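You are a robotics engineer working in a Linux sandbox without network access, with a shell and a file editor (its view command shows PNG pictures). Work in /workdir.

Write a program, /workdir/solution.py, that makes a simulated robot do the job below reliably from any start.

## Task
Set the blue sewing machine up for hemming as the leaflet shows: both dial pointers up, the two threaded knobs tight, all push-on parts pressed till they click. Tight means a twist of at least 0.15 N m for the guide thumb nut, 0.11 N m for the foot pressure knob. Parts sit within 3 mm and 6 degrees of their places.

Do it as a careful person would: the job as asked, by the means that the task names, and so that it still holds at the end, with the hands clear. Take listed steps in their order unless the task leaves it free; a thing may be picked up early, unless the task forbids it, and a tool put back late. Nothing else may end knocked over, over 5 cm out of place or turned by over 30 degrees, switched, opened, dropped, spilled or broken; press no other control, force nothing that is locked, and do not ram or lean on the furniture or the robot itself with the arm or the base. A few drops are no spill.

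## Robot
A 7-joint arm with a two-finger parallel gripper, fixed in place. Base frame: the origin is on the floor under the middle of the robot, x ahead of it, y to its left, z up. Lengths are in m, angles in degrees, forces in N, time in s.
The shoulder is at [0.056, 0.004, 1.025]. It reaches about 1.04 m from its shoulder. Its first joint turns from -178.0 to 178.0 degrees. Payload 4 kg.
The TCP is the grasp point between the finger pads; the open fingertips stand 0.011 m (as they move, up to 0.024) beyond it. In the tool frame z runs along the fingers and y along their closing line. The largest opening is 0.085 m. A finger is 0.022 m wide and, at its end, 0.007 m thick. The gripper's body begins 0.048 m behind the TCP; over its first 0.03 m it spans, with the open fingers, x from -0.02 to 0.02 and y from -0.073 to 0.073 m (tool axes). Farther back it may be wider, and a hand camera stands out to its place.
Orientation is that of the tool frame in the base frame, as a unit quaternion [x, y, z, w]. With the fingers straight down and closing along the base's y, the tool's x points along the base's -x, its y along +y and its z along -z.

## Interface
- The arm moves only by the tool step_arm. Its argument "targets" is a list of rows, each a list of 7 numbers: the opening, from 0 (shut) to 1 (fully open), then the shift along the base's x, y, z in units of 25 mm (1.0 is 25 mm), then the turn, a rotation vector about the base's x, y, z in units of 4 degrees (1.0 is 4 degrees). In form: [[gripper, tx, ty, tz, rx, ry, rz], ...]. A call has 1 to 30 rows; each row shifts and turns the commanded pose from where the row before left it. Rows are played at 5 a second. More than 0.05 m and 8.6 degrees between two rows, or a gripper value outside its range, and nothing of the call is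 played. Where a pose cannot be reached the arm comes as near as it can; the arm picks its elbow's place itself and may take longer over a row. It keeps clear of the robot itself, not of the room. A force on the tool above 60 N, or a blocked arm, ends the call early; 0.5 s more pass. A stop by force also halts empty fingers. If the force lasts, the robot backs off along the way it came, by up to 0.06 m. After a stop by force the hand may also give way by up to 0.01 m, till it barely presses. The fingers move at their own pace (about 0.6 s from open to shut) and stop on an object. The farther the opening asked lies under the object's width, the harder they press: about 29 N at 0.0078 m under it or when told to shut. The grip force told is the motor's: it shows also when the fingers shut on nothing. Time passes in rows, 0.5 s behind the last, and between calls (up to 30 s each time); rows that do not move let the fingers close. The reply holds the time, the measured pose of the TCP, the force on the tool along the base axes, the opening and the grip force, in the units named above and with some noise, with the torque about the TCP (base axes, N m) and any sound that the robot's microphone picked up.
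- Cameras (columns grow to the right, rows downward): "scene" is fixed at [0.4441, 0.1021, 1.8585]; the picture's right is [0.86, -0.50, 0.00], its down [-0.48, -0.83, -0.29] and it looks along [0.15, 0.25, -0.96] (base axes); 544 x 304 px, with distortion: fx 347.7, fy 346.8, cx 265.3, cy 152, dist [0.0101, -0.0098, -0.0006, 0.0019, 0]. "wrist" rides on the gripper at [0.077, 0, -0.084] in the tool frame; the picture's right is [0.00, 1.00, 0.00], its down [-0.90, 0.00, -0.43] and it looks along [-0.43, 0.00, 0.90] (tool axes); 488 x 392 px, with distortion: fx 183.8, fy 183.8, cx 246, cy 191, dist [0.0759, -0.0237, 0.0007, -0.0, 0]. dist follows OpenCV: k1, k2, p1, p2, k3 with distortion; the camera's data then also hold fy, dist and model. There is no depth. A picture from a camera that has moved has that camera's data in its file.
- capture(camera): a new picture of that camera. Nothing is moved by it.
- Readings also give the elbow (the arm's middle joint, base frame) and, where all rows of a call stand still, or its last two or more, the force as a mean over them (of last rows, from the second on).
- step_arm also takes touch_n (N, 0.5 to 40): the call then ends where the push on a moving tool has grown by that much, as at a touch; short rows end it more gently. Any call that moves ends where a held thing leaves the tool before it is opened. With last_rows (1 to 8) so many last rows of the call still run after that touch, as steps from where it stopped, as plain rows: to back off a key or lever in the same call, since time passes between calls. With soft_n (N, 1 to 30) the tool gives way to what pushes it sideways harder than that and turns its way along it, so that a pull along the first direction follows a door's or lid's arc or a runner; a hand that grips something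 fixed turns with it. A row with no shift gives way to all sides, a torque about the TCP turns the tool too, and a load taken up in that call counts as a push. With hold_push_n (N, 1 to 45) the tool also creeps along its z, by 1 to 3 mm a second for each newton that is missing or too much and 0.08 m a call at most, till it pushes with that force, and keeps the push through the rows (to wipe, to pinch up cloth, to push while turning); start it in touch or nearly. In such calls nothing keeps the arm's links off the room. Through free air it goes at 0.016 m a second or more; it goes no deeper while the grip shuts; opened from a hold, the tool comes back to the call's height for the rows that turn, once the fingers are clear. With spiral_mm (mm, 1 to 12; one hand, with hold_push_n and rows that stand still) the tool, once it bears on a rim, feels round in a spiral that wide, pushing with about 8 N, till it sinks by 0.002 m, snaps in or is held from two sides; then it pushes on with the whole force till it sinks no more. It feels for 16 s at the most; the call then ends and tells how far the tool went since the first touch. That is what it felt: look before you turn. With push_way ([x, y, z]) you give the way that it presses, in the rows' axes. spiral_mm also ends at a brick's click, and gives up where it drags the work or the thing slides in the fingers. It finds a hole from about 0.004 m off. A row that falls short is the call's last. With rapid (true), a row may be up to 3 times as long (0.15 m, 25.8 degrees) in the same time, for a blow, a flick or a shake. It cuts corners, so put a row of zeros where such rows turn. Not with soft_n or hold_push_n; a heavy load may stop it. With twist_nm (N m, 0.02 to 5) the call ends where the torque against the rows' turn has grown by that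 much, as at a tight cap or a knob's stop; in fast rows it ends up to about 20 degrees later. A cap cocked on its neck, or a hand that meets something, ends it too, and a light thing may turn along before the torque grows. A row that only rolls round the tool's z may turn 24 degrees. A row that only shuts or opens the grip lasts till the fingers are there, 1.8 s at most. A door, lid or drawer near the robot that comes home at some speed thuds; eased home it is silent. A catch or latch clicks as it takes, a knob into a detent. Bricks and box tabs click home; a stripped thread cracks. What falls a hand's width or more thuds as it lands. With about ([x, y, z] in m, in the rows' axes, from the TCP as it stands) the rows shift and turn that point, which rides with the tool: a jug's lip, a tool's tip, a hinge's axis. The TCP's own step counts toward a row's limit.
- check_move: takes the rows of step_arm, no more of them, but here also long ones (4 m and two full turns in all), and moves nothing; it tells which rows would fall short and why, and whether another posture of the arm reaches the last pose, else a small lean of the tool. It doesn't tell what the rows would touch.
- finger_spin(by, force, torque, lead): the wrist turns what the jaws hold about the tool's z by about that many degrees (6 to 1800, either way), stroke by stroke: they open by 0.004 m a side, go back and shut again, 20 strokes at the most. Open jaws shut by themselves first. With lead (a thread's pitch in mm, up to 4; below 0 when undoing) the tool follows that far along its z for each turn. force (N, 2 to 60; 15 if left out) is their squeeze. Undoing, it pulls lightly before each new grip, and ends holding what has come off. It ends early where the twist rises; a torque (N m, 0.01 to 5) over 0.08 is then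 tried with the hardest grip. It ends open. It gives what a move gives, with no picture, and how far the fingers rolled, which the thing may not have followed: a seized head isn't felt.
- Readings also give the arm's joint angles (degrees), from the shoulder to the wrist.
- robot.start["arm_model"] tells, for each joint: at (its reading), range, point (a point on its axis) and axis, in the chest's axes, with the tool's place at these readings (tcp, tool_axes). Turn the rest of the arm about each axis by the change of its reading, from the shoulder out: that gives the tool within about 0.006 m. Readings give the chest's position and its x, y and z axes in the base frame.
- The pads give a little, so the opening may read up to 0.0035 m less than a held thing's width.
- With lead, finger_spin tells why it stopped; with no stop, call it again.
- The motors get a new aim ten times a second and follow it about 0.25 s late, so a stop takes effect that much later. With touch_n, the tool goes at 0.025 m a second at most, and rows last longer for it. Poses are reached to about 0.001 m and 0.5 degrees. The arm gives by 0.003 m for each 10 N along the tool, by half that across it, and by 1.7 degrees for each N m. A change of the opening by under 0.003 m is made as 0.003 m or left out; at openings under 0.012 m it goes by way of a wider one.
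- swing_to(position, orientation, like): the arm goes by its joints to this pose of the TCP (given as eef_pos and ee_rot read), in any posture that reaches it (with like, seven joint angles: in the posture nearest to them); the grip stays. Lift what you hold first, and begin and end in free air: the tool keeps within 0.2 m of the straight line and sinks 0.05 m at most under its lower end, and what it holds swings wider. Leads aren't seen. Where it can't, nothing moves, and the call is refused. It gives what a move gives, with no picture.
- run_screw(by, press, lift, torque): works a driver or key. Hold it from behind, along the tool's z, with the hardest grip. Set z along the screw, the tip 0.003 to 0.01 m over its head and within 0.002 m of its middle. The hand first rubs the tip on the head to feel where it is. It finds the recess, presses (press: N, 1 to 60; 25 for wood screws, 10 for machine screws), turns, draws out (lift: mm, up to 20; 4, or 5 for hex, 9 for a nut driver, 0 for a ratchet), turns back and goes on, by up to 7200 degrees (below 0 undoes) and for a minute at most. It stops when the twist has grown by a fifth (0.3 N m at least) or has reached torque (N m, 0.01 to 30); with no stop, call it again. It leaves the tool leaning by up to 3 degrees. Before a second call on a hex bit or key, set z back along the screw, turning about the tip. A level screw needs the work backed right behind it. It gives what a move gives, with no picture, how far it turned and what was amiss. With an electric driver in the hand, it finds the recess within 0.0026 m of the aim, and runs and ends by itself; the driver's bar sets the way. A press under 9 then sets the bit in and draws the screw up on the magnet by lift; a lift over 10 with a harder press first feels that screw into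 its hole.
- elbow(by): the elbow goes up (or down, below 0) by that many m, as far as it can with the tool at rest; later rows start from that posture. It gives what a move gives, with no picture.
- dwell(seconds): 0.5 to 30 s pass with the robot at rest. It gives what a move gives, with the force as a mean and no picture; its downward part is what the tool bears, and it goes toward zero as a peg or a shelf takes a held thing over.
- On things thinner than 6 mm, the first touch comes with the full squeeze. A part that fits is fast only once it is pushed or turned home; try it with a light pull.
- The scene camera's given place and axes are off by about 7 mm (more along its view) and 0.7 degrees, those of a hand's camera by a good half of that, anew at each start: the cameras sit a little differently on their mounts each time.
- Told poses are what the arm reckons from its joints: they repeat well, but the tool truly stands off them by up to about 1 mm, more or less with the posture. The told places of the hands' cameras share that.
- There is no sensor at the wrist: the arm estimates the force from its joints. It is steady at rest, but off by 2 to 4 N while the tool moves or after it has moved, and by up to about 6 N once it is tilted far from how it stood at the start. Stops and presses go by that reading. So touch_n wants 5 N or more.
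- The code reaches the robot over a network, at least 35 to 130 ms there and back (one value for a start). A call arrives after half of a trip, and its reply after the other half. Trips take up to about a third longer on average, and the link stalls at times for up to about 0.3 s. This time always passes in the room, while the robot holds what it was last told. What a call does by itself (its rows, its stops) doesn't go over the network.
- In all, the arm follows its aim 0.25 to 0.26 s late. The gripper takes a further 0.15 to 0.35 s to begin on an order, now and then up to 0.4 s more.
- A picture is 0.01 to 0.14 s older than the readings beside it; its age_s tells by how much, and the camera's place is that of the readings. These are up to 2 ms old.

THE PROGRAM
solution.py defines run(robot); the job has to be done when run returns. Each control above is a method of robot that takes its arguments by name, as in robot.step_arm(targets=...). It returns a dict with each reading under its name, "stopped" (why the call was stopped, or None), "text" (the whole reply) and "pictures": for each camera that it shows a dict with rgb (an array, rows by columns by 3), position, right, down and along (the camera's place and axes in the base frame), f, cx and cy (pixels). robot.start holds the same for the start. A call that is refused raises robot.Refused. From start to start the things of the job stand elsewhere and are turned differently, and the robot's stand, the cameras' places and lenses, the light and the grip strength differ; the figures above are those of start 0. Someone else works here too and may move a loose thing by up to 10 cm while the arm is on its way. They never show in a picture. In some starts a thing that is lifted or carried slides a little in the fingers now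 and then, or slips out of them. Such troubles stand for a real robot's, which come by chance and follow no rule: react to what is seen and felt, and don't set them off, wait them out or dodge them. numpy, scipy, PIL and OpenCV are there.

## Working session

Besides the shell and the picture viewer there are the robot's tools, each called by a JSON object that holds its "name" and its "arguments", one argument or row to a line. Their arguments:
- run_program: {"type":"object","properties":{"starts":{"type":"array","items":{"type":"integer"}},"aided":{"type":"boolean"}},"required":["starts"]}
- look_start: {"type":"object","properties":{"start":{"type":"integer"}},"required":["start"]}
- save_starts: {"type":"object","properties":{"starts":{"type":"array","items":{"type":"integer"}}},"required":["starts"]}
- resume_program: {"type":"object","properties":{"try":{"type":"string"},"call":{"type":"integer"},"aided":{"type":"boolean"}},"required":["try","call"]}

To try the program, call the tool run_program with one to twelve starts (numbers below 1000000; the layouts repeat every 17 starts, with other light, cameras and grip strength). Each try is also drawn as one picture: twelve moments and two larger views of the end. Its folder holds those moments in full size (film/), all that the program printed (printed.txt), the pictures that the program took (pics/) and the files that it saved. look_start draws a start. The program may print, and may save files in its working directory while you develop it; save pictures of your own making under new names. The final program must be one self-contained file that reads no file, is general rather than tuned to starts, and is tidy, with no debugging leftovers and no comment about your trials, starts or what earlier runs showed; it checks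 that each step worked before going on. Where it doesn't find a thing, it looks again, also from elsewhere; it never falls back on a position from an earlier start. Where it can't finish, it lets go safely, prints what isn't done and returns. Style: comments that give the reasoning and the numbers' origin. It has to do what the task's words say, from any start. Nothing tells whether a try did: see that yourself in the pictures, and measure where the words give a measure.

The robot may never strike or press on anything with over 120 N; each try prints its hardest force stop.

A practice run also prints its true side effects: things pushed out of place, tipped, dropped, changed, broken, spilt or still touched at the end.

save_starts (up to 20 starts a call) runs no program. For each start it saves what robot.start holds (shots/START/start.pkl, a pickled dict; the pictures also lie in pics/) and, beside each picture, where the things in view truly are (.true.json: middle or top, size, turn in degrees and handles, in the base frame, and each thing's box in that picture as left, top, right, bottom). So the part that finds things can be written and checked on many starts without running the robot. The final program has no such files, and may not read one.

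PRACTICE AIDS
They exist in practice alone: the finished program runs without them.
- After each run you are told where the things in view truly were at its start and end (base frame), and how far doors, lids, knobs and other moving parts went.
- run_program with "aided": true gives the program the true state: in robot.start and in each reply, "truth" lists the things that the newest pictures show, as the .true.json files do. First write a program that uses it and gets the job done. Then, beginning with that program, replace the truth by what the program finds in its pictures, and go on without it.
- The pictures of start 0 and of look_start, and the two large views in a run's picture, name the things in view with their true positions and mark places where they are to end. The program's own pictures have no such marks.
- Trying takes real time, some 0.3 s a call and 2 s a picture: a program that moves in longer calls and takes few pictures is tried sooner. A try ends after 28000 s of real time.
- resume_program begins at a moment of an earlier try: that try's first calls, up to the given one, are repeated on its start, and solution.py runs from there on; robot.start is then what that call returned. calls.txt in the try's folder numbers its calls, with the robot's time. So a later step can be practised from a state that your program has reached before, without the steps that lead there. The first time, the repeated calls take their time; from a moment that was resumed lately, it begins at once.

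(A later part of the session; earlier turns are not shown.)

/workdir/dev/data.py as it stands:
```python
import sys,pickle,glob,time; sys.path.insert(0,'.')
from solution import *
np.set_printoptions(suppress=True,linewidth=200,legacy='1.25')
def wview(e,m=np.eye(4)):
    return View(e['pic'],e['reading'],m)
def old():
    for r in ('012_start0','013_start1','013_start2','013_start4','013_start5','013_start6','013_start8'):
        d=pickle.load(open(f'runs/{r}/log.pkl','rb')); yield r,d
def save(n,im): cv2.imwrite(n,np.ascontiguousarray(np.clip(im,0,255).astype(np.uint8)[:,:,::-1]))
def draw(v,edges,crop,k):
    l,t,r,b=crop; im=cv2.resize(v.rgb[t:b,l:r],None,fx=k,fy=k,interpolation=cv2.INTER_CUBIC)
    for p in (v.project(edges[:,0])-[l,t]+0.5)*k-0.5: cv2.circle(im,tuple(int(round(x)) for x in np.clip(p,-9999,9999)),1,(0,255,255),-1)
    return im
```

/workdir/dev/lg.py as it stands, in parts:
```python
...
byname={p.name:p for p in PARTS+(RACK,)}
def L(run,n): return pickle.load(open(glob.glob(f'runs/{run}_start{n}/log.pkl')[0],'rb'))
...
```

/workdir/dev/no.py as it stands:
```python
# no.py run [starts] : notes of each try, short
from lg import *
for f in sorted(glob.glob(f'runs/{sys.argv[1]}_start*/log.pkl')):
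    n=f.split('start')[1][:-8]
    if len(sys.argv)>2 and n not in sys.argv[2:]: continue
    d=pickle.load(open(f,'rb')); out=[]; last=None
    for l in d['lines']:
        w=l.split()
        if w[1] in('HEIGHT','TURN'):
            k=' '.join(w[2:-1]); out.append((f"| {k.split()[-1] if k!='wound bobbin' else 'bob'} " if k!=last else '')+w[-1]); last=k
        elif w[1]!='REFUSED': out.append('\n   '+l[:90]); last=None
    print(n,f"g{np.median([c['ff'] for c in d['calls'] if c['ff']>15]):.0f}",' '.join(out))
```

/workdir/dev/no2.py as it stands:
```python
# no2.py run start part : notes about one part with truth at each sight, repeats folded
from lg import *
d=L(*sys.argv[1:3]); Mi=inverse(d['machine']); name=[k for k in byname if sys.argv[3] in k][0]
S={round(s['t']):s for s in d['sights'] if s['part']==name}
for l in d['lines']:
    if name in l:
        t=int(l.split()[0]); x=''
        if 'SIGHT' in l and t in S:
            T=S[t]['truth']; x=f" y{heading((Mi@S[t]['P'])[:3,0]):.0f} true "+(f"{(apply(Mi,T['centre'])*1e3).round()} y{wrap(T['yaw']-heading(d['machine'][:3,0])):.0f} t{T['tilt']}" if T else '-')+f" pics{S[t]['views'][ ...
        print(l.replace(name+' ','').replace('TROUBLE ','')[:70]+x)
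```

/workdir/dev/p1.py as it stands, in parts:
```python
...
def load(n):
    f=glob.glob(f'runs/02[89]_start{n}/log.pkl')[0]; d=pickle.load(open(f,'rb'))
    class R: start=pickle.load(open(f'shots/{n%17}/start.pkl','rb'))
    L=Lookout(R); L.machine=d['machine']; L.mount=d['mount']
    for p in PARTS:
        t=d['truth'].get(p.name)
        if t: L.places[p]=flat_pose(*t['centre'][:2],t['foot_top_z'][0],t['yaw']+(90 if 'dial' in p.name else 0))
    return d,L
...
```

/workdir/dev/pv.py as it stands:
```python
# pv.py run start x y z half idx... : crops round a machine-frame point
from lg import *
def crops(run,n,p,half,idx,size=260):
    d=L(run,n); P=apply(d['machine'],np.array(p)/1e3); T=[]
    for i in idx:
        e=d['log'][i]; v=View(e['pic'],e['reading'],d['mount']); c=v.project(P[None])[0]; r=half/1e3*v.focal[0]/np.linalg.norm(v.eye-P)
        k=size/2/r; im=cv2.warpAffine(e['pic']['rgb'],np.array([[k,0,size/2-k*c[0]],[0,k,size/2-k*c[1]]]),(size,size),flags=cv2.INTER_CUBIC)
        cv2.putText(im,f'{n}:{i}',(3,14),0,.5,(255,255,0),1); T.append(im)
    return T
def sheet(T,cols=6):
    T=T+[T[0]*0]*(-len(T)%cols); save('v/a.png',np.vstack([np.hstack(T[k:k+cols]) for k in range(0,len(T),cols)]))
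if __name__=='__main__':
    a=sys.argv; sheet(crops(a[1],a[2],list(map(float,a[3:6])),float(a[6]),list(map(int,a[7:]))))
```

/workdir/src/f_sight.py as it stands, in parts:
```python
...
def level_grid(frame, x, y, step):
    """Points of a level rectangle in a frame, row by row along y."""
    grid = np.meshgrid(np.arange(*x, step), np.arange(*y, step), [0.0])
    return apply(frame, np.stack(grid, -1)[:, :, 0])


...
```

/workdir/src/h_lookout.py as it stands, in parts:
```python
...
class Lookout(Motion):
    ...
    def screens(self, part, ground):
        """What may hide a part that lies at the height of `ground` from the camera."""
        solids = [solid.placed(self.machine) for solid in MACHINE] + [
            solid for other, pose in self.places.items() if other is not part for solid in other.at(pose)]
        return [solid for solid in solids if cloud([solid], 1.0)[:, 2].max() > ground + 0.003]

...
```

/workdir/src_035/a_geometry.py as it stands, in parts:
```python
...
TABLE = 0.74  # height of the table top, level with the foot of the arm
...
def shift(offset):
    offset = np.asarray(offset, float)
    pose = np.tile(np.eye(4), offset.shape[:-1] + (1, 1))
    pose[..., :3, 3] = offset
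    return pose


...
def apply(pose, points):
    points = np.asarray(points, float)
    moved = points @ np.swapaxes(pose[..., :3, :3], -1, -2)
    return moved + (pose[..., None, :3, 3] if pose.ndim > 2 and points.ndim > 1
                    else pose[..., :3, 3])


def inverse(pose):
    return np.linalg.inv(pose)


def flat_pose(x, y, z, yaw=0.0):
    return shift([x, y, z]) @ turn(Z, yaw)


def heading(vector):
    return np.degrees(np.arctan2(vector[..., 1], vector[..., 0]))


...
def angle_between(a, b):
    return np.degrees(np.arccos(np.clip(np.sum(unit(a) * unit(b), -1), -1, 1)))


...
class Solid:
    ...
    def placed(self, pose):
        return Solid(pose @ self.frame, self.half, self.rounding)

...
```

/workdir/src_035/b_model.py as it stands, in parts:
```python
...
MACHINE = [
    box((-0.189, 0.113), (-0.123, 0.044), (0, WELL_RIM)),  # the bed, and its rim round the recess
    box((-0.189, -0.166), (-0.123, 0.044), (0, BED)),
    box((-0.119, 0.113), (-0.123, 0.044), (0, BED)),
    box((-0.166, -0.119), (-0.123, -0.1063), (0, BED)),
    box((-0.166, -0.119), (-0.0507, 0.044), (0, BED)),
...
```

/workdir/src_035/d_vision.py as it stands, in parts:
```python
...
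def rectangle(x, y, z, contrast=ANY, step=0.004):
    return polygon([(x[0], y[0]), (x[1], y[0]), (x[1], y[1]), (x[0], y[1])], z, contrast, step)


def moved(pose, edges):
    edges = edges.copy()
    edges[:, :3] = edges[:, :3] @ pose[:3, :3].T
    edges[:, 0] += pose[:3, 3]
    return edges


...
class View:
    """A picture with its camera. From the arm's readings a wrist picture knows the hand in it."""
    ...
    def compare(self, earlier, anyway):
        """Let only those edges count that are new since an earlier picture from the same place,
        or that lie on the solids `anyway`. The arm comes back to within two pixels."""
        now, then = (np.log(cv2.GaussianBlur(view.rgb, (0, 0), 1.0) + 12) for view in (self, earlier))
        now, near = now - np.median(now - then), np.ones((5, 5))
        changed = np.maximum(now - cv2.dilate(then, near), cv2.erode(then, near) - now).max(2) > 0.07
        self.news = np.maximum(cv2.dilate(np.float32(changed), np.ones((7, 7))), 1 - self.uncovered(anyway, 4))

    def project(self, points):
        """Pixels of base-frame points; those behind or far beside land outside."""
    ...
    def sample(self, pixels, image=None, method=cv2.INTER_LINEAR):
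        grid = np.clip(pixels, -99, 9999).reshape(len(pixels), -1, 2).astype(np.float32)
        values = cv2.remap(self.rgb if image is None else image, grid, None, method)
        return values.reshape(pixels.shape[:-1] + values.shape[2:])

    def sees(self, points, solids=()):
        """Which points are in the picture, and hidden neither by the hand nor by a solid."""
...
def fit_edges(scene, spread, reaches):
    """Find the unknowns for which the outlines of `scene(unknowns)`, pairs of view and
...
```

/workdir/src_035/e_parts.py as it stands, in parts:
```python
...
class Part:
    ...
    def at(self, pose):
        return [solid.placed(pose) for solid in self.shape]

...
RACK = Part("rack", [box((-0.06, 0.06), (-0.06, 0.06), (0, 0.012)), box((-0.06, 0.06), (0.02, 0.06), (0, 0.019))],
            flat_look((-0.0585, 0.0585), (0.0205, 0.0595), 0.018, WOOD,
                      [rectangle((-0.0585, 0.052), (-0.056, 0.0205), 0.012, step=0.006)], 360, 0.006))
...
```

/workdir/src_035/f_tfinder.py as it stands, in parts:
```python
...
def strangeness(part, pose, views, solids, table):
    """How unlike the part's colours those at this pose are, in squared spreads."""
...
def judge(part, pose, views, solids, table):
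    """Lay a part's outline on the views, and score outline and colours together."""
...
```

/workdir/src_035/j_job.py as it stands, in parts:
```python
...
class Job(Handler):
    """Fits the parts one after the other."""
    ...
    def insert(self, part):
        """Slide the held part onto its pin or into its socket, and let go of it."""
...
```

```bash
cd /workdir; python3 dev/no.py 035 50 | cut -c1-110 | tail -32; python3 dev/lg.py 035 50 "spool pin" "" 2690 2775 | cut -c1-190 | tail -22
```

```text
   1466 SIGHT thread guide post 3 [50. 43. 63.] t90 s0.21 
   1492 TROUBLE thread guide post the fingers did not get hold of it 
   1532 SIGHT thread guide post 4 [-132.  -50.   63.] t90 s0.35 
   1667 SIGHT thread guide post 15 [ 43. -77. 213.] t90 s0.25 
   1711 SIGHT thread guide post 3 [107. -80.  63.] t90 s0.19 
   1728 TROUBLE thread guide post it was not where it had been seen 
   1770 SIGHT thread guide post 4 [-143.  -52.   63.] t90 s0.29 
   1867 SIGHT thread guide post 15 [ 38. -80. 225.] t90 s0.22 
   1908 SIGHT thread guide post 3 [ 70. -35. 213.] t90 s0.18 
   1908 TROUBLE thread guide post it was not found 
   1941 TROUBLE tension wheel it slipped out of the fingers 
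   1966 SIGHT tension wheel 4 [ 250. -126.   14.] t180 s0.52 
   2039 SIGHT tension wheel 4 [-402.  -98.   14.] t180 s0.72 
   2124 SIGHT tension wheel 4 [-411. -109.   12.] t90 s0.57 
   2206 SIGHT tension wheel 4 [-418. -109.   14.] t180 s0.72 
   2287 SIGHT tension wheel 4 [-415. -106.   12.] t90 s0.57 
   2364 SIGHT tension wheel 4 [-415. -109.   14.] t180 s0.73 
   2444 SIGHT tension wheel 4 [-414. -104.   12.] t90 s0.55 
   2522 SIGHT tension wheel 4 [-420. -111.    0.] t0 s0.72 
   2612 DROP bare steel bobbin [138. -89. 256.] 0 
   2615 TROUBLE bare steel bobbin it slipped out of the fingers 
   2646 SIGHT bare steel bobbin 4 [143. -91.   0.] t0 s0.74 
   2757 TROUBLE spool pin the hand fell short of its pose 
   3010 TROUBLE spool cap the fingertips do not feel it in its place 
   3049 SIGHT spool cap 4 [-140.   -2.  220.] t133 s0.25 
   3160 SIGHT spool cap 15 [ 93. -40.  70.] t133 s0.22 
   3214 SIGHT spool cap 3 [ 23.   0. 281.] t0 s0.26 
   3235 TROUBLE spool cap the fingertips do not feel it in its place 
   3270 SIGHT spool cap 4 [ 23.   1. 281.] t0 s0.19 
   3380 SIGHT spool cap 15 [ 23.   1. 281.] t0 s0.19 
   3446 SIGHT spool cap 3 [12. 29. 55.] t0 s0.19 
   3446 TROUBLE spool cap it was not found
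2723 pick st1 touch=16 [-253.6   33.2   61.1] F [ 0  4 -2] Tz0.07 g16.8 
2724 pick st4 touch=8 [-252.9   33.5   48. ] F [-1  4 -1] Tz0.10 g16.8 
2725 pick st1  [-252.5   33.    48.5] F [-1  4 -1] Tz0.09 g6.4 
2727 pick st3  [-252.8   32.8  103.3] F [ 1  3 -1] Tz0.00 g6.4 
2736 travel sw0  [-254.    53.1  226.2] F [-1  3 -2] Tz-0.06 g6.4 
2738 travel sw0  [-253.    33.   354.2] F [ 0  3 -1] Tz-0.05 g6.4 
2740 travel sw0  [-213.3   36.9  350.6] F [ 1  3 -2] Tz-0.01 g6.4 
2742 travel sw0  [-173.    37.9  347.4] F [-2  3 -1] Tz0.15 g6.4 
2745 travel sw0  [-133.    36.2  345.1] F [-1  3 -1] Tz0.00 g6.4 
2747 travel sw0  [-94.   32.  342.2] F [-1  4 -2] Tz-0.03 g6.4 
2750 travel sw0  [-54.   23.8 338.6] F [-2  4 -2] Tz0.05 g6.4 
2752 travel sw0  [-15.   13.7 336.3] F [ 0  3 -1] Tz0.09 g6.4 
2754 travel sw0  [ 22.9   1.1 332.6] F [-1  4 -1] Tz0.09 g6.4 
2756 travel st2  [ 22.7   0.6 291.7] F [-1  3 12] Tz0.09 g6.4 
2756 travel st1  [ 22.9   1.2 287.1] F [-2  2 20] Tz0.09 g6.4 heard: snap
2757 travel st1  [ 22.6   1.3 287.1] F [-2  2 25] Tz0.11 g6.4 
2762 travel st2  [ 22.9   0.2 318.8] F [-1  5 -3] Tz0.09 g6.4 heard: pop
2764 travel sw0  [-41.   13.8 325. ] F [ 0  4 -2] Tz0.06 g6.4 
2767 travel sw0  [-104.1   16.9  312.7] F [0 4 0] Tz0.14 g6.4 
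2769 travel sw0  [-166.6   11.4  299.1] F [-1  3 -1] Tz0.03 g6.4 
2771 travel sw0  [-227.2   -2.9  286. ] F [ 0  4 -3] Tz0.09 g6.4 
2774 travel sw0  [-283.7  -25.7  272. ] F [-2  5 -1] Tz0.00 g6.4 
```

```bash
cd /workdir; python3 dev/lg.py 035 49 "tension" "" 1735 1760 | cut -c1-200 | tail -12;  python3 dev/lg.py 035 49 "tension" "" 2125 2400 | cut -c1-200 | head -24; grep -c . runs/035_start49/printed.txt
```

```text
1739 travel st1  [-70.2 -84.  140.3] F [ 0  2 -2] Tz-0.01 g32.4 
   pic92 (array([ 106.8, -535.7, -588.5]), -174, 90)
1743 pick st3 touch=16 [-70.7 -79.2  96.5] F [ 4  1 -2] Tz0.21 g32.4 
1744 pick st1 touch=16 [-71.9 -78.8  97.9] F [ 2 -1  0] Tz0.07 g32.4 
1745 pick st4 touch=8 [-71.7 -79.7  84.4] F [ 2  2 -1] Tz0.10 g32.4 
1746 pick st1  [-71.5 -79.8  85.1] F [ 4  3 -2] Tz0.11 g22.3 
1747 pick st3  [-70.8 -81.   93.9] F [ 4 -1  2] Tz0.01 g22.1 stops so far: 1, the hardest at 60 N stop 3: the force on the tool passed its limit at 60 N (the readings are 
1751 travel st8  [-70.3 -81.8  96.7] F [ 2  4 -4] Tz-0.02 g22.1 stops so far: 2, the hardest at 60 N stop 2: the force on the tool passed its limit at 60 N (the readings are 
1753 travel st4  [-67.  -89.3 147.3] F [2 1 0] Tz0.08 g0.0 stops so far: 2, the hardest at 60 N stop 3: the held thing left the tool
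1754 travel st1  [-67.2 -89.1 147.2] F [1 0 1] Tz0.02 g28.1 stops so far: 2, the hardest at 60 N
1756 travel st2  [-66.2 -89.  198. ] F [ 0  0 -2] Tz0.00 g28.1 stops so far: 2, the hardest at 60 N
1758 travel sw0  [ -66.1 -101.7  216.8] F [ 1  2 -2] Tz0.04 g28.1 stops so far: 2, the hardest at 60 N
2127 travel sw0  [-162.3 -268.7  180. ] F [ 0 -1  0] Tz0.05 g85.2 stops so far: 6, the hardest at 60 N
2128 travel st1  [-161.7 -268.5  180.3] F [ 0 -1  0] Tz0.04 g85.2 stops so far: 6, the hardest at 60 N
   pic111 (array([ 106.8, -535.7, -588.5]), -174, 90)
2148 pick st1  [-161.7 -268.4  180.3] F [ 0 -1  0] Tz0.03 g33.6 stops so far: 6, the hardest at 60 N
2151 travel sw0  [-141.4 -203.3  175.2] F [ 1  1 -2] Tz0.18 g33.6 stops so far: 6, the hardest at 60 N
2153 travel sw0  [-56.1 -94.3 188.2] F [ 3  2 -3] Tz0.28 g33.6 stops so far: 6, the hardest at 60 N
2154 travel st2  [-67.5 -85.1 140.7] F [2 1 0] Tz0.09 g33.6 stops so far: 6, the hardest at 60 N
2155 travel st1  [-66.6 -85.  141.2] F [ 0 -1  0] Tz0.05 g33.6 stops so far: 6, the hardest at 60 N
2156 travel st1  [-66.1 -84.8 141. ] F [ 2  0 -1] Tz0.15 g33.6 stops so far: 6, the hardest at 60 N
   pic112 (array([ 106.8, -535.7, -588.5]), -174, 90)
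2160 pick st3 touch=16 [-66.  -85.8  97.2] F [ 1  1 -2] Tz0.16 g33.6 stops so far: 6, the hardest at 60 N
2160 pick st1 touch=16 [-65.6 -85.8  98.1] F [ 1  2 -2] Tz0.21 g33.6 stops so far: 6, the hardest at 60 N
2162 pick st4 touch=8 [-65.4 -85.9  85.2] F [ 1  0 -1] Tz-0.06 g33.6 stops so far: 6, the hardest at 60 N
2163 pick st1  [-65.6 -86.2  85.2] F [0 0 0] Tz0.03 g22.1 stops so far: 6, the hardest at 60 N
2164 pick st3  [-65.3 -86.4  87.9] F [ 2  0 -2] Tz0.11 g22.1 stops so far: 7, the hardest at 60 N stop 3: the force on the tool passed its limit at 60 N (the readings are 
71
```

```bash
cd /workdir; for a in "58 wound" "58 knob" "54 post" "55 handwheel" "61 length" "61 bare" "61 cap" "52 pin" "57 pin"; do echo "== $a"; set -- $a; python3 dev/no2.py 035 $1 "${2/./ }" | head -13; done
```

```text
== 58 wound
255 DROP [-149.  -90.  124.] 0
257 it slipped out of the fingers
306 SIGHT 4 [-149.  -95.   55.] t0 s0.74 y-0 true [-150.  -96.   58.] y-89 t0 pics18
329 the fingers did not get hold of it
376 SIGHT 4 [-141.  -86.   55.] t0 s0.71 y-0 true [-141.  -87.   57.] y-110 t3 pics23
401 the fingers did not get hold of it
451 SIGHT 4 [-143.  -76.   55.] t0 s0.44 y-0 true [-143.  -78.   53.] y-108 t34 pics28
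478 the fingers did not get hold of it
528 SIGHT 4 [-142.  -79.   37.] t0 s0.25 y-0 true [-143.  -78.   52.] y-115 t31 pics33
642 SIGHT 15 [-135.  -75.   65.] t90 s0.24 y-164 true [-143.  -78.   52.] y-115 t31 pics33
675 SIGHT 3 [-142.  -79.   37.] t0 s0.24 y-0 true [-143.  -78.   52.] y-115 t31 pics48
675 it was not found
== 58 knob
1416 DROP [-142.   -2.  291.] 0
1418 it slipped out of the fingers
1472 SIGHT 4 [-134.  -52.   67.] t90 s0.37 y89 true [-143.   -3.  221.] y61 t0 pics80
1619 SIGHT 15 [-134.  -70.   67.] t90 s0.32 y89 true [-143.   -3.  221.] y61 t0 pics80
1675 SIGHT 3 [-118.  -39.   67.] t90 s0.57 y-0 true [-143.   -3.  221.] y61 t0 pics95
1675 the hand cannot get at it
1726 SIGHT 4 [-138.  -52.   67.] t90 s0.36 y88 true [-143.   -3.  221.] y61 t0 pics98
1849 SIGHT 15 [-138.  -52.   67.] t90 s0.30 y87 true [-143.   -3.  221.] y61 t0 pics98
1898 SIGHT 3 [-154.  -12.   67.] t90 s0.59 y180 true [-143.   -3.  221.] y61 t0 pics113
1931 it slipped out of the fingers
1931 the hand cannot get at it
1980 SIGHT 4 [-132.  -52.   67.] t90 s0.33 y92 true [-143.   -3.  221.] y61 t0 pics117
2122 SIGHT 15 [ 57. -41.  55.] t0 s0.33 y-0 true [-143.   -3.  221.] y61 t0 pics117
== 54 post
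5120 DROP [-339.  -29.  264.] 0
5122 it slipped out of the fingers
5154 SIGHT 4 [-336.   39.    8.] t0 s0.19 y-160 true [-323.   39.    9.] y69 t90 pics185
5252 SIGHT 15 [-220.   89.  213.] t90 s0.20 y-20 true [-323.   39.    9.] y69 t90 pics185
5289 SIGHT 3 [-92.  -1. 207.] t0 s0.16 y0 true [-323.   39.    9.] y69 t90 pics200
5289 it was not found
== 55 handwheel
737 DROP [-156. -152.  198.] 35
739 it slipped out of the fingers
786 SIGHT 4 [-138.  -51.   82.] t90 s0.23 y91 true [-731. -132.   29.] y-6 t90 pics38
896 SIGHT 15 [-724. -144.   27.] t90 s0.41 y91 true [-731. -132.   29.] y-6 t90 pics38
948 SIGHT 3 [-730. -122.   27.] t90 s0.60 y-96 true [-731. -132.   29.] y-6 t90 pics53
1025 SIGHT 4 [-419.  -34.   22.] t180 s0.73 y180 true [-419.  -34.   12.] y-121 t180 pics57
1108 SIGHT 4 [-409.  -34.   27.] t90 s0.57 y165 true [-420.  -31.   29.] y75 t90 pics62
1195 SIGHT 4 [-423.  -34.   22.] t180 s0.73 y180 true [-423.  -34.   12.] y-114 t180 pics67
1280 SIGHT 4 [-423.  -19.   27.] t90 s0.68 y-30 true [-413.  -25.   29.] y-120 t90 pics72
1367 SIGHT 4 [-422.  -37.   22.] t180 s0.74 y180 true [-422.  -37.   12.] y-18 t180 pics77
1451 SIGHT 4 [-410.  -38.   27.] t90 s0.60 y165 true [-420.  -35.   28.] y75 t90 pics82
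1533 SIGHT 4 [-420.  -36.   22.] t180 s0.77 y180 true [-420.  -36.   12.] y117 t180 pics87
1584 the hand cannot get at it
== 61 length
606 DROP [ 133. -214.   80.] 26
608 it slipped out of the fingers
636 SIGHT 4 [ 150. -167.    0.] t0 s0.36 y4 true [ 151. -166.   21.] y-90 t39 pics32
741 SIGHT 15 [ 150. -167.    0.] t0 s0.35 y4 true [ 151. -166.   21.] y-90 t39 pics32
792 SIGHT 3 [ 150. -168.    0.] t0 s0.37 y4 true [ 151. -166.   21.] y-90 t39 pics47
838 TURN -0.8
863 HEIGHT 12.6
869 it does not go home
920 the hand cannot get at it
956 SIGHT 4 [ 61. -76.  76.] t90 s0.51 y23 true [ 69. -71.  78.] y-67 t90 pics53
956 the hand cannot get at it
989 SIGHT 4 [ 70. -72.  55.] t0 s0.15 y-98 true [ 69. -71.  78.] y-67 t90 pics57
1129 SIGHT 15 [ 256. -137.    0.] t0 s0.23 y64 true [ 69. -71.  78.] y-67 t90 pics57
== 61 bare
2173 DROP [206.  35. 199.] 0
2176 it slipped out of the fingers
2207 SIGHT 4 [143. 121.  10.] t90 s0.22 y159 true [138. 124.  11.] y-117 t90 pics129
2298 SIGHT 15 [-150.    5.  205.] t0 s0.34 y0 true [138. 124.  11.] y-117 t90 pics129
2330 SIGHT 3 [-169.    8.   55.] t0 s0.18 y0 true [138. 124.  11.] y-117 t90 pics144
2347 it was not where it had been seen
2406 SIGHT 4 [-45. -82.  55.] t0 s0.30 y0 true [138. 124.  11.] y-117 t90 pics148
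2530 SIGHT 15 [-37.  38. 227.] t90 s0.29 y-87 true [138. 124.  11.] y-117 t90 pics148
2563 SIGHT 3 [-17.  33.  65.] t90 s0.17 y-94 true [138. 124.  11.] y-117 t90 pics163
2563 the hand cannot get at it
2605 SIGHT 4 [-44. -81.  55.] t0 s0.47 y0 true [138. 124.  11.] y-117 t90 pics166
2645 the fingers met something above it
2715 SIGHT 4 [ 89.   0. 217.] t0 s0.19 y0 true [138. 124.  11.] y-117 t90 pics171
== 61 cap
3616 the fingers met something above it
3640 SIGHT 4 [161. 115.   0.] t0 s0.65 y0 true - pics241
3746 SIGHT 15 [161. 115.   0.] t0 s0.70 y0 true - pics241
3809 SIGHT 3 [161. 115.   0.] t0 s0.72 y0 true - pics256
3828 the fingers met something above it
3854 SIGHT 4 [161. 115.   0.] t0 s0.72 y0 true - pics260
3961 SIGHT 15 [156. 116.  15.] t133 s0.43 y174 true - pics260
3961 the hand cannot get at it
4014 SIGHT 4 [160. 115.  14.] t180 s0.39 y-180 true - pics275
4122 SIGHT 15 [161. 115.   0.] t0 s0.74 y0 true - pics275
4186 SIGHT 3 [161. 115.   0.] t0 s0.72 y0 true - pics290
4212 the fingers met something above it
4248 SIGHT 4 [159. 116.  14.] t180 s0.35 y-180 true - pics294
== 52 pin
2233 DROP [-18. -61. 334.] 6
2236 it slipped out of the fingers
2288 SIGHT 4 [-14. -61.  65.] t96 s0.64 y59 true [-37. -98.  61.] y-25 t95 pics130
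2288 the hand cannot get at it
2375 SIGHT 4 [-103.   25.  227.] t96 s0.49 y-177 true [-37. -98.  61.] y-25 t95 pics134
2423 the fingers did not get hold of it
2473 SIGHT 4 [ -58. -133.   65.] t96 s0.54 y-122 true [-37. -98.  61.] y-25 t95 pics139
2617 the fingertips do not feel it in its place
2660 SIGHT 4 [-11. -83.  65.] t96 s0.63 y37 true [ -46. -109.   60.] y149 t96 pics145
== 57 pin
1413 DROP [-253.  -10.  107.] 0
1415 it slipped out of the fingers
1470 SIGHT 4 [-270.  -20.   10.] t96 s0.61 y81 true [-272.  -64.   17.] y-12 t111 pics64
1561 the hand cannot get at it
1617 SIGHT 4 [-269. -166.   10.] t96 s0.68 y-80 true [-277. -123.    6.] y15 t95 pics69
```

```bash
cd /workdir; cat dev/cases.py dev/s2.py; cat > dev/rs.py <<'E'
# rebuild the program's state at a logged sighting
from pv import *
class FakeRobot:
    class Refused(Exception): pass
    def __init__(s,st): s.start=st
def state(d,i):
    J=Job(FakeRobot(d['start'])); J.machine,J.mount,J.table=d['machine'],d['mount'],d['table']; e=d['log'][i]
    J.places={byname[k]:T for k,T in e['places'].items()}; J.fitted=[byname[k] for k in e['fitted']]; J.first_places={byname[k]:T for k,T in d['first'].items()}; J.reading=e['reading']
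    return J
def view(d,i,part=None):
    e=d['log'][i]; v=View(e['pic'],e['reading'],d['mount'])
    if 'earlier' in e and part and part.name in d['first']: v.compare(view(d,e['earlier']),part.at(d['first'][part.name]))
    return v
E
cat > /tmp/t.py <<'E'
import sys; sys.path.insert(0,'dev')
from rs import *
d=L('035',54); s=d['sights'][0]; p=byname[s['part']]; J=state(d,s['views'][0]); V=[view(d,i,p) for i in s['views']]
P=d['first'][p.name]; print(apply(inverse(J.machine),P[:3,3]),apply(inverse(J.machine),J.places[RACK][:3,3]))
for z in (0,.001,.002,.003):
  for sc in ([],J.screens(p,P[2,3])):
    r=judge(p,shift(z*Z)@P,V,sc,J.table); print(z,len(sc),r.score,strangeness(p,r.pose,V,sc,J.table))
E
python3 /tmp/t.py; python3 - <<'E'
import sys; sys.path.insert(0,'dev')
from pv import *
d=L('034',41); idx=[i for i,e in enumerate(d['log']) if e['part']=='bobbin cover' and e['reading']['time_s']>320][:6]
T=crops('034',41,(-138,-194,6),50,idx)
d=L('035',54); T+=crops('035',54,(-323,39,9),50,[185,186,187,188,189,190])+crops('035',61,(138,124,11),40,[129,130,131,132,133,134])
sheet(T)
E
```

```text
# builds dev/cases.pkl: fallen-part cases (run, start, part, view indices, truth)
from lg import *
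cases=[]
for f in sorted(glob.glob('runs/033_start*/log.pkl')):
    d=pickle.load(open(f,'rb')); n=f.split('start')[1][:-8]; M=d['machine']
    V={i:wview(e,d['mount']) for i,e in enumerate(d['log']) if 'fallen' in e['tag']}
    for p in PARTS:
        idx=[i for i in V if tr(d['log'][i],p.name) and i>=min([j for j,e in enumerate(d['log']) if e['held']==p.name or (e['part']==p.name and 'pick' in e['tag'])]+[999])]
        if not idx: continue
        t=tr(d['log'][idx[-1]],p.name); c=np.array(t['centre'])
        if c[2]<.7 or (t['tilt']<5 and c[2]<.78): continue
        idx=[i for i in idx if np.linalg.norm(np.array(tr(d['log'][i],p.name)['centre'])-c)<.002 and V[i].sees(c[None]+.005*Z,[s.placed(M) for s in MACHINE])[0] and angle_between(V[i].eye-c,Z)<42]
        idx=sorted(idx,key=lambda i:np.linalg.norm(V[i].eye-c))[:3]
        if len(idx)>=2: cases.append(('033',n,p.name,idx,t))
for f in sorted(glob.glob('runs/03[4-9]_start*/log.pkl')+glob.glob('runs/04*_start*/log.pkl')):
    d=pickle.load(open(f,'rb')); n=f.split('start')[1][:-8]; run=f[5:8]; E=d['log']; last=None
    for i,e in enumerate(E[:-2]):
        if 'search' in e['tag'] and 'search' not in E[i-1]['tag']:
            idx=[j for j in range(i,i+3) if 'search' in E[j]['tag']]; t=next((tr(E[j],e['part']) for j in range(i,min(i+20,len(E))) if 'search' in E[j]['tag'] and tr(E[j],e['part'])),None)
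            if t and (last is None or np.abs(np.subtract(t['centre'],last)).max()>.002):
                last=t['centre']; c=np.array(last); V={j:wview(E[j],d['mount']) for j in range(i,min(i+20,len(E))) if 'search' in E[j]['tag']}
                idx=sorted([j for j in V if V[j].sees(c[None]+.005*Z,[s.placed(d['machine']) for s in MACHINE])[0]],key=lambda j:(j>i+2,np.linalg.norm(V[j].eye-c)))[:3]
                cases.append((run,n,e['part'],idx,t))
out=[]
for run,n,name,idx,t in cases:
    d=L(run,n); e=d['log'][idx[0]]
    pl={k:P for k,P in e['places'].items() if k!=name and k in byname and (run!='033' or k=='rack' or (tr(e,k) and tr(e,k)['tilt']<5 and np.linalg.norm(tr(e,k)['centre'][:2]-P[:2,3])<.004))}
    out.append(dict(run=run,n=n,name=name,t=t,entries=[d['log'][i] for i in idx],machine=d['machine'],mount=d['mount'],table=d['table'],places=pl,fitted=e['fitted'] if run!='033' else []))
pickle.dump(out,open('dev/cases.pkl','wb')); print(len(out)); print(out[0]['t'])
# s2.py k n [name filter]: sight on the saved cases; crops to v/s2_k.png
from lg import *
C=pickle.load(open('dev/cases.pkl','rb')); T=[]
def setup(c):
    L_=Lookout.__new__(Lookout); L_.machine=c['machine']; L_.table=c['table']; L_.fitted=[byname[k] for k in c['fitted']]; L_.places={byname[k]:P for k,P in c['places'].items()}; L_.doubts=[]
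    return L_,byname[c['name']],[wview(e,c['mount']) for e in c['entries']],np.array(c['t']['centre'])
if __name__=='__main__':
  for k,c in list(enumerate(C))[int(sys.argv[1])::int(sys.argv[2])]:
    if len(sys.argv)>3 and not re.search(sys.argv[3],c['name']): continue
    L_,p,V,m=setup(c); x,y,_=apply(inverse(c['machine']),m); t0=time.time()
    b=L_.sight(p,V,m,.15)
    P=b.pose@b.part.inner; cl=cloud(p.shape); err=(apply(P,(cl.max(0)+cl.min(0))/2)-m)*1e3; tl=angle_between(P[:3,2],Z)
    print(k,p.name[-9:],f"t{c['t']['tilt']} z{(m[2]-.74)*1e3:.0f} v{len(V)} -> t{tl:.0f} s{b.score:.2f}",err.round().astype(int),'BAD' if np.abs(err).max()>4 or abs(tl-c['t']['tilt'])>15 else '',f"{time.time()-t0:.0f}s",flush=True)
[-0.31424962 -0.08726059  0.012     ] [-0.32280697  0.02092137  0.        ]
0 0 0.7543913398749834 0.3169262610294953
0 29 0.7543913398749834 0.3169262610294953
0.001 0 0.7053266083071926 0.33307836851945566
0.001 29 0.7053266083071926 0.33307836851945566
0.002 0 0.6332803642537238 0.304512234207142
0.002 29 0.6332803642537238 0.304512234207142
0.003 0 0.4984897659837376 0.4283928488035528
0.003 29 0.4984897659837376 0.4283928488035528
```

View /workdir/v/a.png

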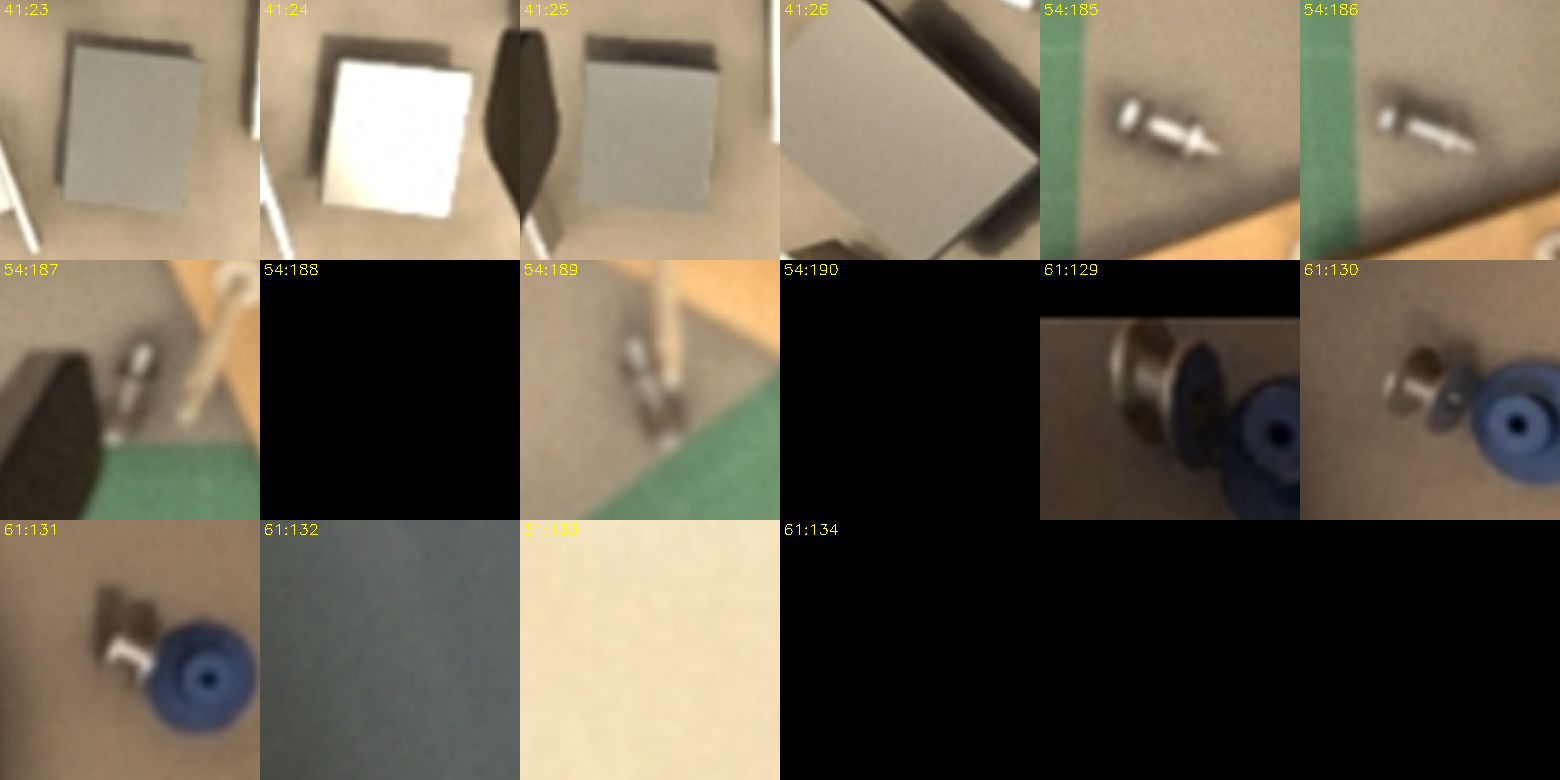

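```bash
cd /workdir; cat > /tmp/t.py <<'E'
import sys; sys.path.insert(0,'dev')
from rs import *
T=[]
for f in sorted(glob.glob('runs/03[45]_start*/log.pkl')):
    d=pickle.load(open(f,'rb')); n=f.split('start')[1][:-8]
    if d['table'] is None: continue
    E=[e for e in d['log'] if e['places']][0]['places']
    a,b=E['thread guide post'][:3,3],E['spool pin'][:3,3]; F=flat_pose(*((a+b)/2)[:2],TABLE,heading(b-a)); Fi=inverse(F)
    s=lambda k:(((Fi@E[k])[:2,3]*1e3).round(),round(heading((Fi@E[k])[:3,0]))) if k in E else None
    print(n,round(np.linalg.norm(a-b)*1e3,1),'rack',s('rack'),'lid',s('bobbin cover'),'felt',s('spool felt')[0])
    if n in('49',):
        for e in d['log']:
            if e['part'] in('spool felt','spool pin','spool cap') and len(T)<40:
                v=View(e['pic'],e['reading'],d['mount'])
        for i in range(15):
            v=view(d,i); c=F@flat_pose(0,-.03,.01)
            if angle_between(v.eye-c[:3,3],Z)<45 and v.sees(c[None,:3,3])[0]: T+=crops(f[5:8],n,apply(inverse(d['machine']),c[:3,3])*1e3,85,[i],390)
sheet(T[:4],4)
E
python3 /tmp/t.py
```

```text
34 69.3 rack (array([  1., -40.]), 0) lid (array([-30., -65.]), 0) felt [ 36. -65.]
35 69.8 rack (array([ -0., -40.]), 0) lid (array([-30., -64.]), -180) felt [ 36. -64.]
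36 69.5 rack (array([  1., -40.]), 0) lid (array([-30., -65.]), 0) felt [ 36. -64.]
37 70.2 rack (array([  2., -39.]), 0) lid (array([-30., -65.]), 0) felt [ 36. -64.]
38 69.4 rack (array([  1., -40.]), 0) lid (array([-30., -65.]), 180) felt [ 36. -64.]
39 69.8 rack (array([ -1., -40.]), 0) lid (array([-29., -66.]), -180) felt [ 36. -65.]
40 69.7 rack (array([  1., -40.]), 0) lid (array([-30., -65.]), 180) felt [ 36. -65.]
41 70.0 rack (array([  1., -40.]), 0) lid (array([-30., -65.]), 0) felt [ 36. -64.]
42 69.6 rack (array([  1., -40.]), 0) lid (array([-30., -65.]), 0) felt [ 36. -65.]
43 69.7 rack (array([ -2., -40.]), 0) lid (array([-30., -65.]), -180) felt [ 36. -64.]
44 69.7 rack (array([ 1., 40.]), -180) lid (array([-30., -65.]), 0) felt [ 36. -64.]
45 70.1 rack (array([  1., -39.]), 0) lid (array([-30., -65.]), 0) felt [ 36. -65.]
47 69.8 rack (array([  2., -40.]), 0) lid (array([-30., -65.]), 0) felt [ 36. -64.]
49 70.2 rack (array([  1., -40.]), 0) lid (array([-30., -65.]), 0) felt [ 36. -64.]
50 70.0 rack (array([  0., -40.]), 0) lid (array([-30., -65.]), -180) felt [ 36. -64.]
52 69.7 rack (array([  1., -40.]), 0) lid (array([-30., -65.]), -179) felt [ 36. -65.]
54 70.0 rack (array([-2., 40.]), -180) lid (array([-30., -65.]), 0) felt [ 36. -64.]
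55 69.5 rack (array([ -1., -40.]), 0) lid (array([-30., -65.]), 180) felt [ 36. -64.]
57 69.8 rack (array([  3., -40.]), 0) lid (array([-30., -65.]), -180) felt [ 36. -65.]
58 70.0 rack (array([  1., -40.]), 0) lid (array([-30., -65.]), 0) felt [ 36. -64.]
61 69.9 rack (array([ 1., 40.]), -180) lid (array([-30., -65.]), 0) felt [ 36. -65.]
```

View /workdir/v/a.png

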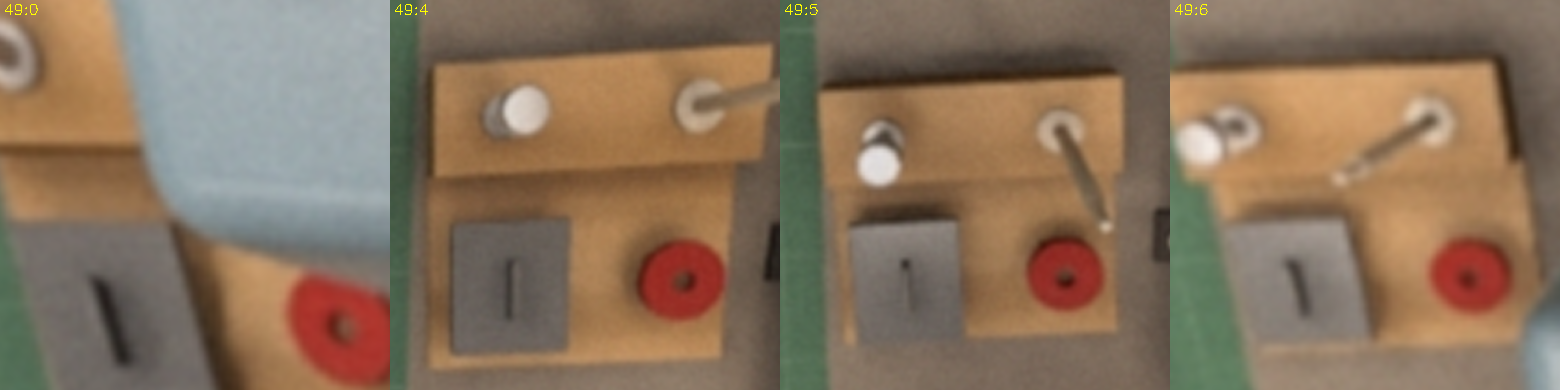

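```bash
cd /workdir; cat > /tmp/t.py <<'E'
import sys; sys.path.insert(0,'dev')
from rs import *
T=[]
for n in (50,61,58):
    d=L('035',n)
    E=[e for e in d['log'] if e['places']][0]['places']
    a,b=E['thread guide post'][:3,3],E['spool pin'][:3,3]; F=flat_pose(*((a+b)/2)[:2],d['machine'][2,3],heading(b-a))
    V=[]; seen=[]
    for i,e in enumerate(d['log']):
        if 'spool felt' in e['fitted'] and 'search' in e['tag']:
            v=view(d,i); c=apply(F,[[0,-.06,0]])
            if angle_between(v.eye-c[0],Z)<42 and v.sees(c,[s.placed(d['machine']) for s in MACHINE])[0] and all(np.linalg.norm(v.eye-o.eye)>.05 for o in V): V.append(v)
    print(n,len(V),[apply(inverse(F),v.eye).round(2) for v in V])
    if len(V)<2: continue
    for v in V[:3]:
        g=level_grid(F@shift(.012*Z),(-.07,.07),(-.11,.03),.0004)[::-1]; T.append(v.sample(v.project(g)))
    for nm,(x,y,z) in dict(deck=((-.06,.06),(-.1,-.02),.004),up=((-.06,.06),(-.02,.02),.018),pad=((-.042,-.018),(-.085,-.045),.012),felt=((.028,.044),(-.073,-.057),.012)).items():
        def scene(u): return [(v,moved(F,rectangle(np.add(x,u[:2]),np.add(y,u[2:4]),z+u[4],step=.002))) for v in V]
        u,sh=fit_edges(scene,np.full(5,.004),(4,3,2,1.5)); print(nm,((np.r_[x,y,z]+u)*1e3).round(1),sh.round(2))
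sheet([t[:350,:350] for t in T],3)
E
python3 /tmp/t.py
```

```text
50 0 []
61 9 [array([ 0.24, -0.08,  0.39]), array([ 0.12, -0.03,  0.27]), array([ 0.13, -0.1 ,  0.35]), array([ 0.08, -0.17,  0.27]), array([-0.09,  0.1 ,  0.27]), array([-0.13, -0.1 ,  0.27]), array([ 0.13, -0.04,  0.37]), array([0.1 , 0.09, 0.37]), array([0.23, 0.12, 0.39])]Traceback (most recent call last):
  File "/tmp/t.py", line 19, in <module>
    u,sh=fit_edges(scene,np.full(5,.004),(4,3,2,1.5)); print(nm,((np.r_[x,y,z]+u)*1e3).round(1),sh.round(2))
         ~~~~~~~~~^^^^^^^^^^^^^^^^^^^^^^^^^^^^^^^^^^^
  File "/workdir/solution.py", line 750, in fit_edges
    slopes = np.array([np.concatenate(gaps(values + probe)) - gap for probe in probes]).T * 100
                                      ~~~~^^^^^^^^^^^^^^^^
  File "/workdir/solution.py", line 746, in gaps
    return [((view.project(edges[:, 0]) - at) * normal).sum(1)
              ~~~~~~~~~~~~~~~~~~~~~~~~~~^~~~
ValueError: operands could not be broadcast together with shapes (198,2) (200,2) 
```

View /workdir/v/a.png

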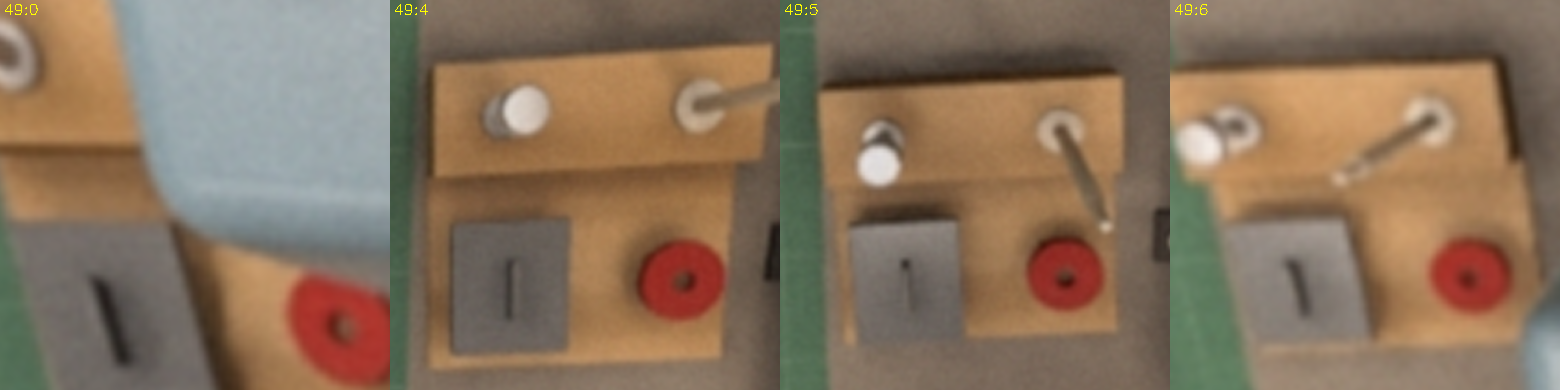

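```bash
cd /workdir; python3 - <<'E'
s=open('/tmp/t.py').read()
s=s.replace("def scene(u): return [(v,moved(F,rectangle(np.add(x,u[:2]),np.add(y,u[2:4]),z+u[4],step=.002))) for v in V]",
"""R=rectangle(x,y,z,step=.002); ok=[v.sees(moved(F,R)[:,0],[s.placed(d['machine']) for s in MACHINE]) for v in V]
        def scene(u):
            Q=R.copy(); Q[:,0,0]+=np.interp(R[:,0,0],x,u[:2]); Q[:,0,1]+=np.interp(R[:,0,1],y,u[2:4]); Q[:,0,2]+=u[4]
            return [(v,moved(F,Q[k])) for v,k in zip(V,ok) if k.sum()>5]""").replace("for v in V[:3]:","for v in sorted(V,key=lambda v:np.linalg.norm(v.eye-F[:3,3]))[:3]:").replace("sh.round(2)","sh.mean().round(2)")
open('/tmp/t.py','w').write(s)
E
python3 /tmp/t.py | cut -c1-100
```

```text
50 0 []
61 9 [array([ 0.24, -0.08,  0.39]), array([ 0.12, -0.03,  0.27]), array([ 0.13, -0.1 ,  0.35]), arra
deck [ -59.4   59.7 -100.4  -19.2    3.4] 0.72
up [-60.6  59.7 -20.3  19.6  17.2] 0.88
pad [-42.6 -17.4 -85.7 -46.3  10.9] 0.72
felt [ 26.6  45.4 -75.1 -55.8  10.8] 0.76
58 9 [array([0.21, 0.07, 0.39]), array([ 0.25, -0.13,  0.39]), array([ 0.13, -0.1 ,  0.27]), array([
deck [ -59.9   59.4 -100.6  -20.8    4. ] 0.82
up [-60.1  60.2 -20.6  19.5  17.6] 0.94
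pad [-42.4 -17.6 -85.4 -46.3  11.3] 0.76
felt [ 26.6  45.3 -75.8 -56.3  11.3] 0.81
```

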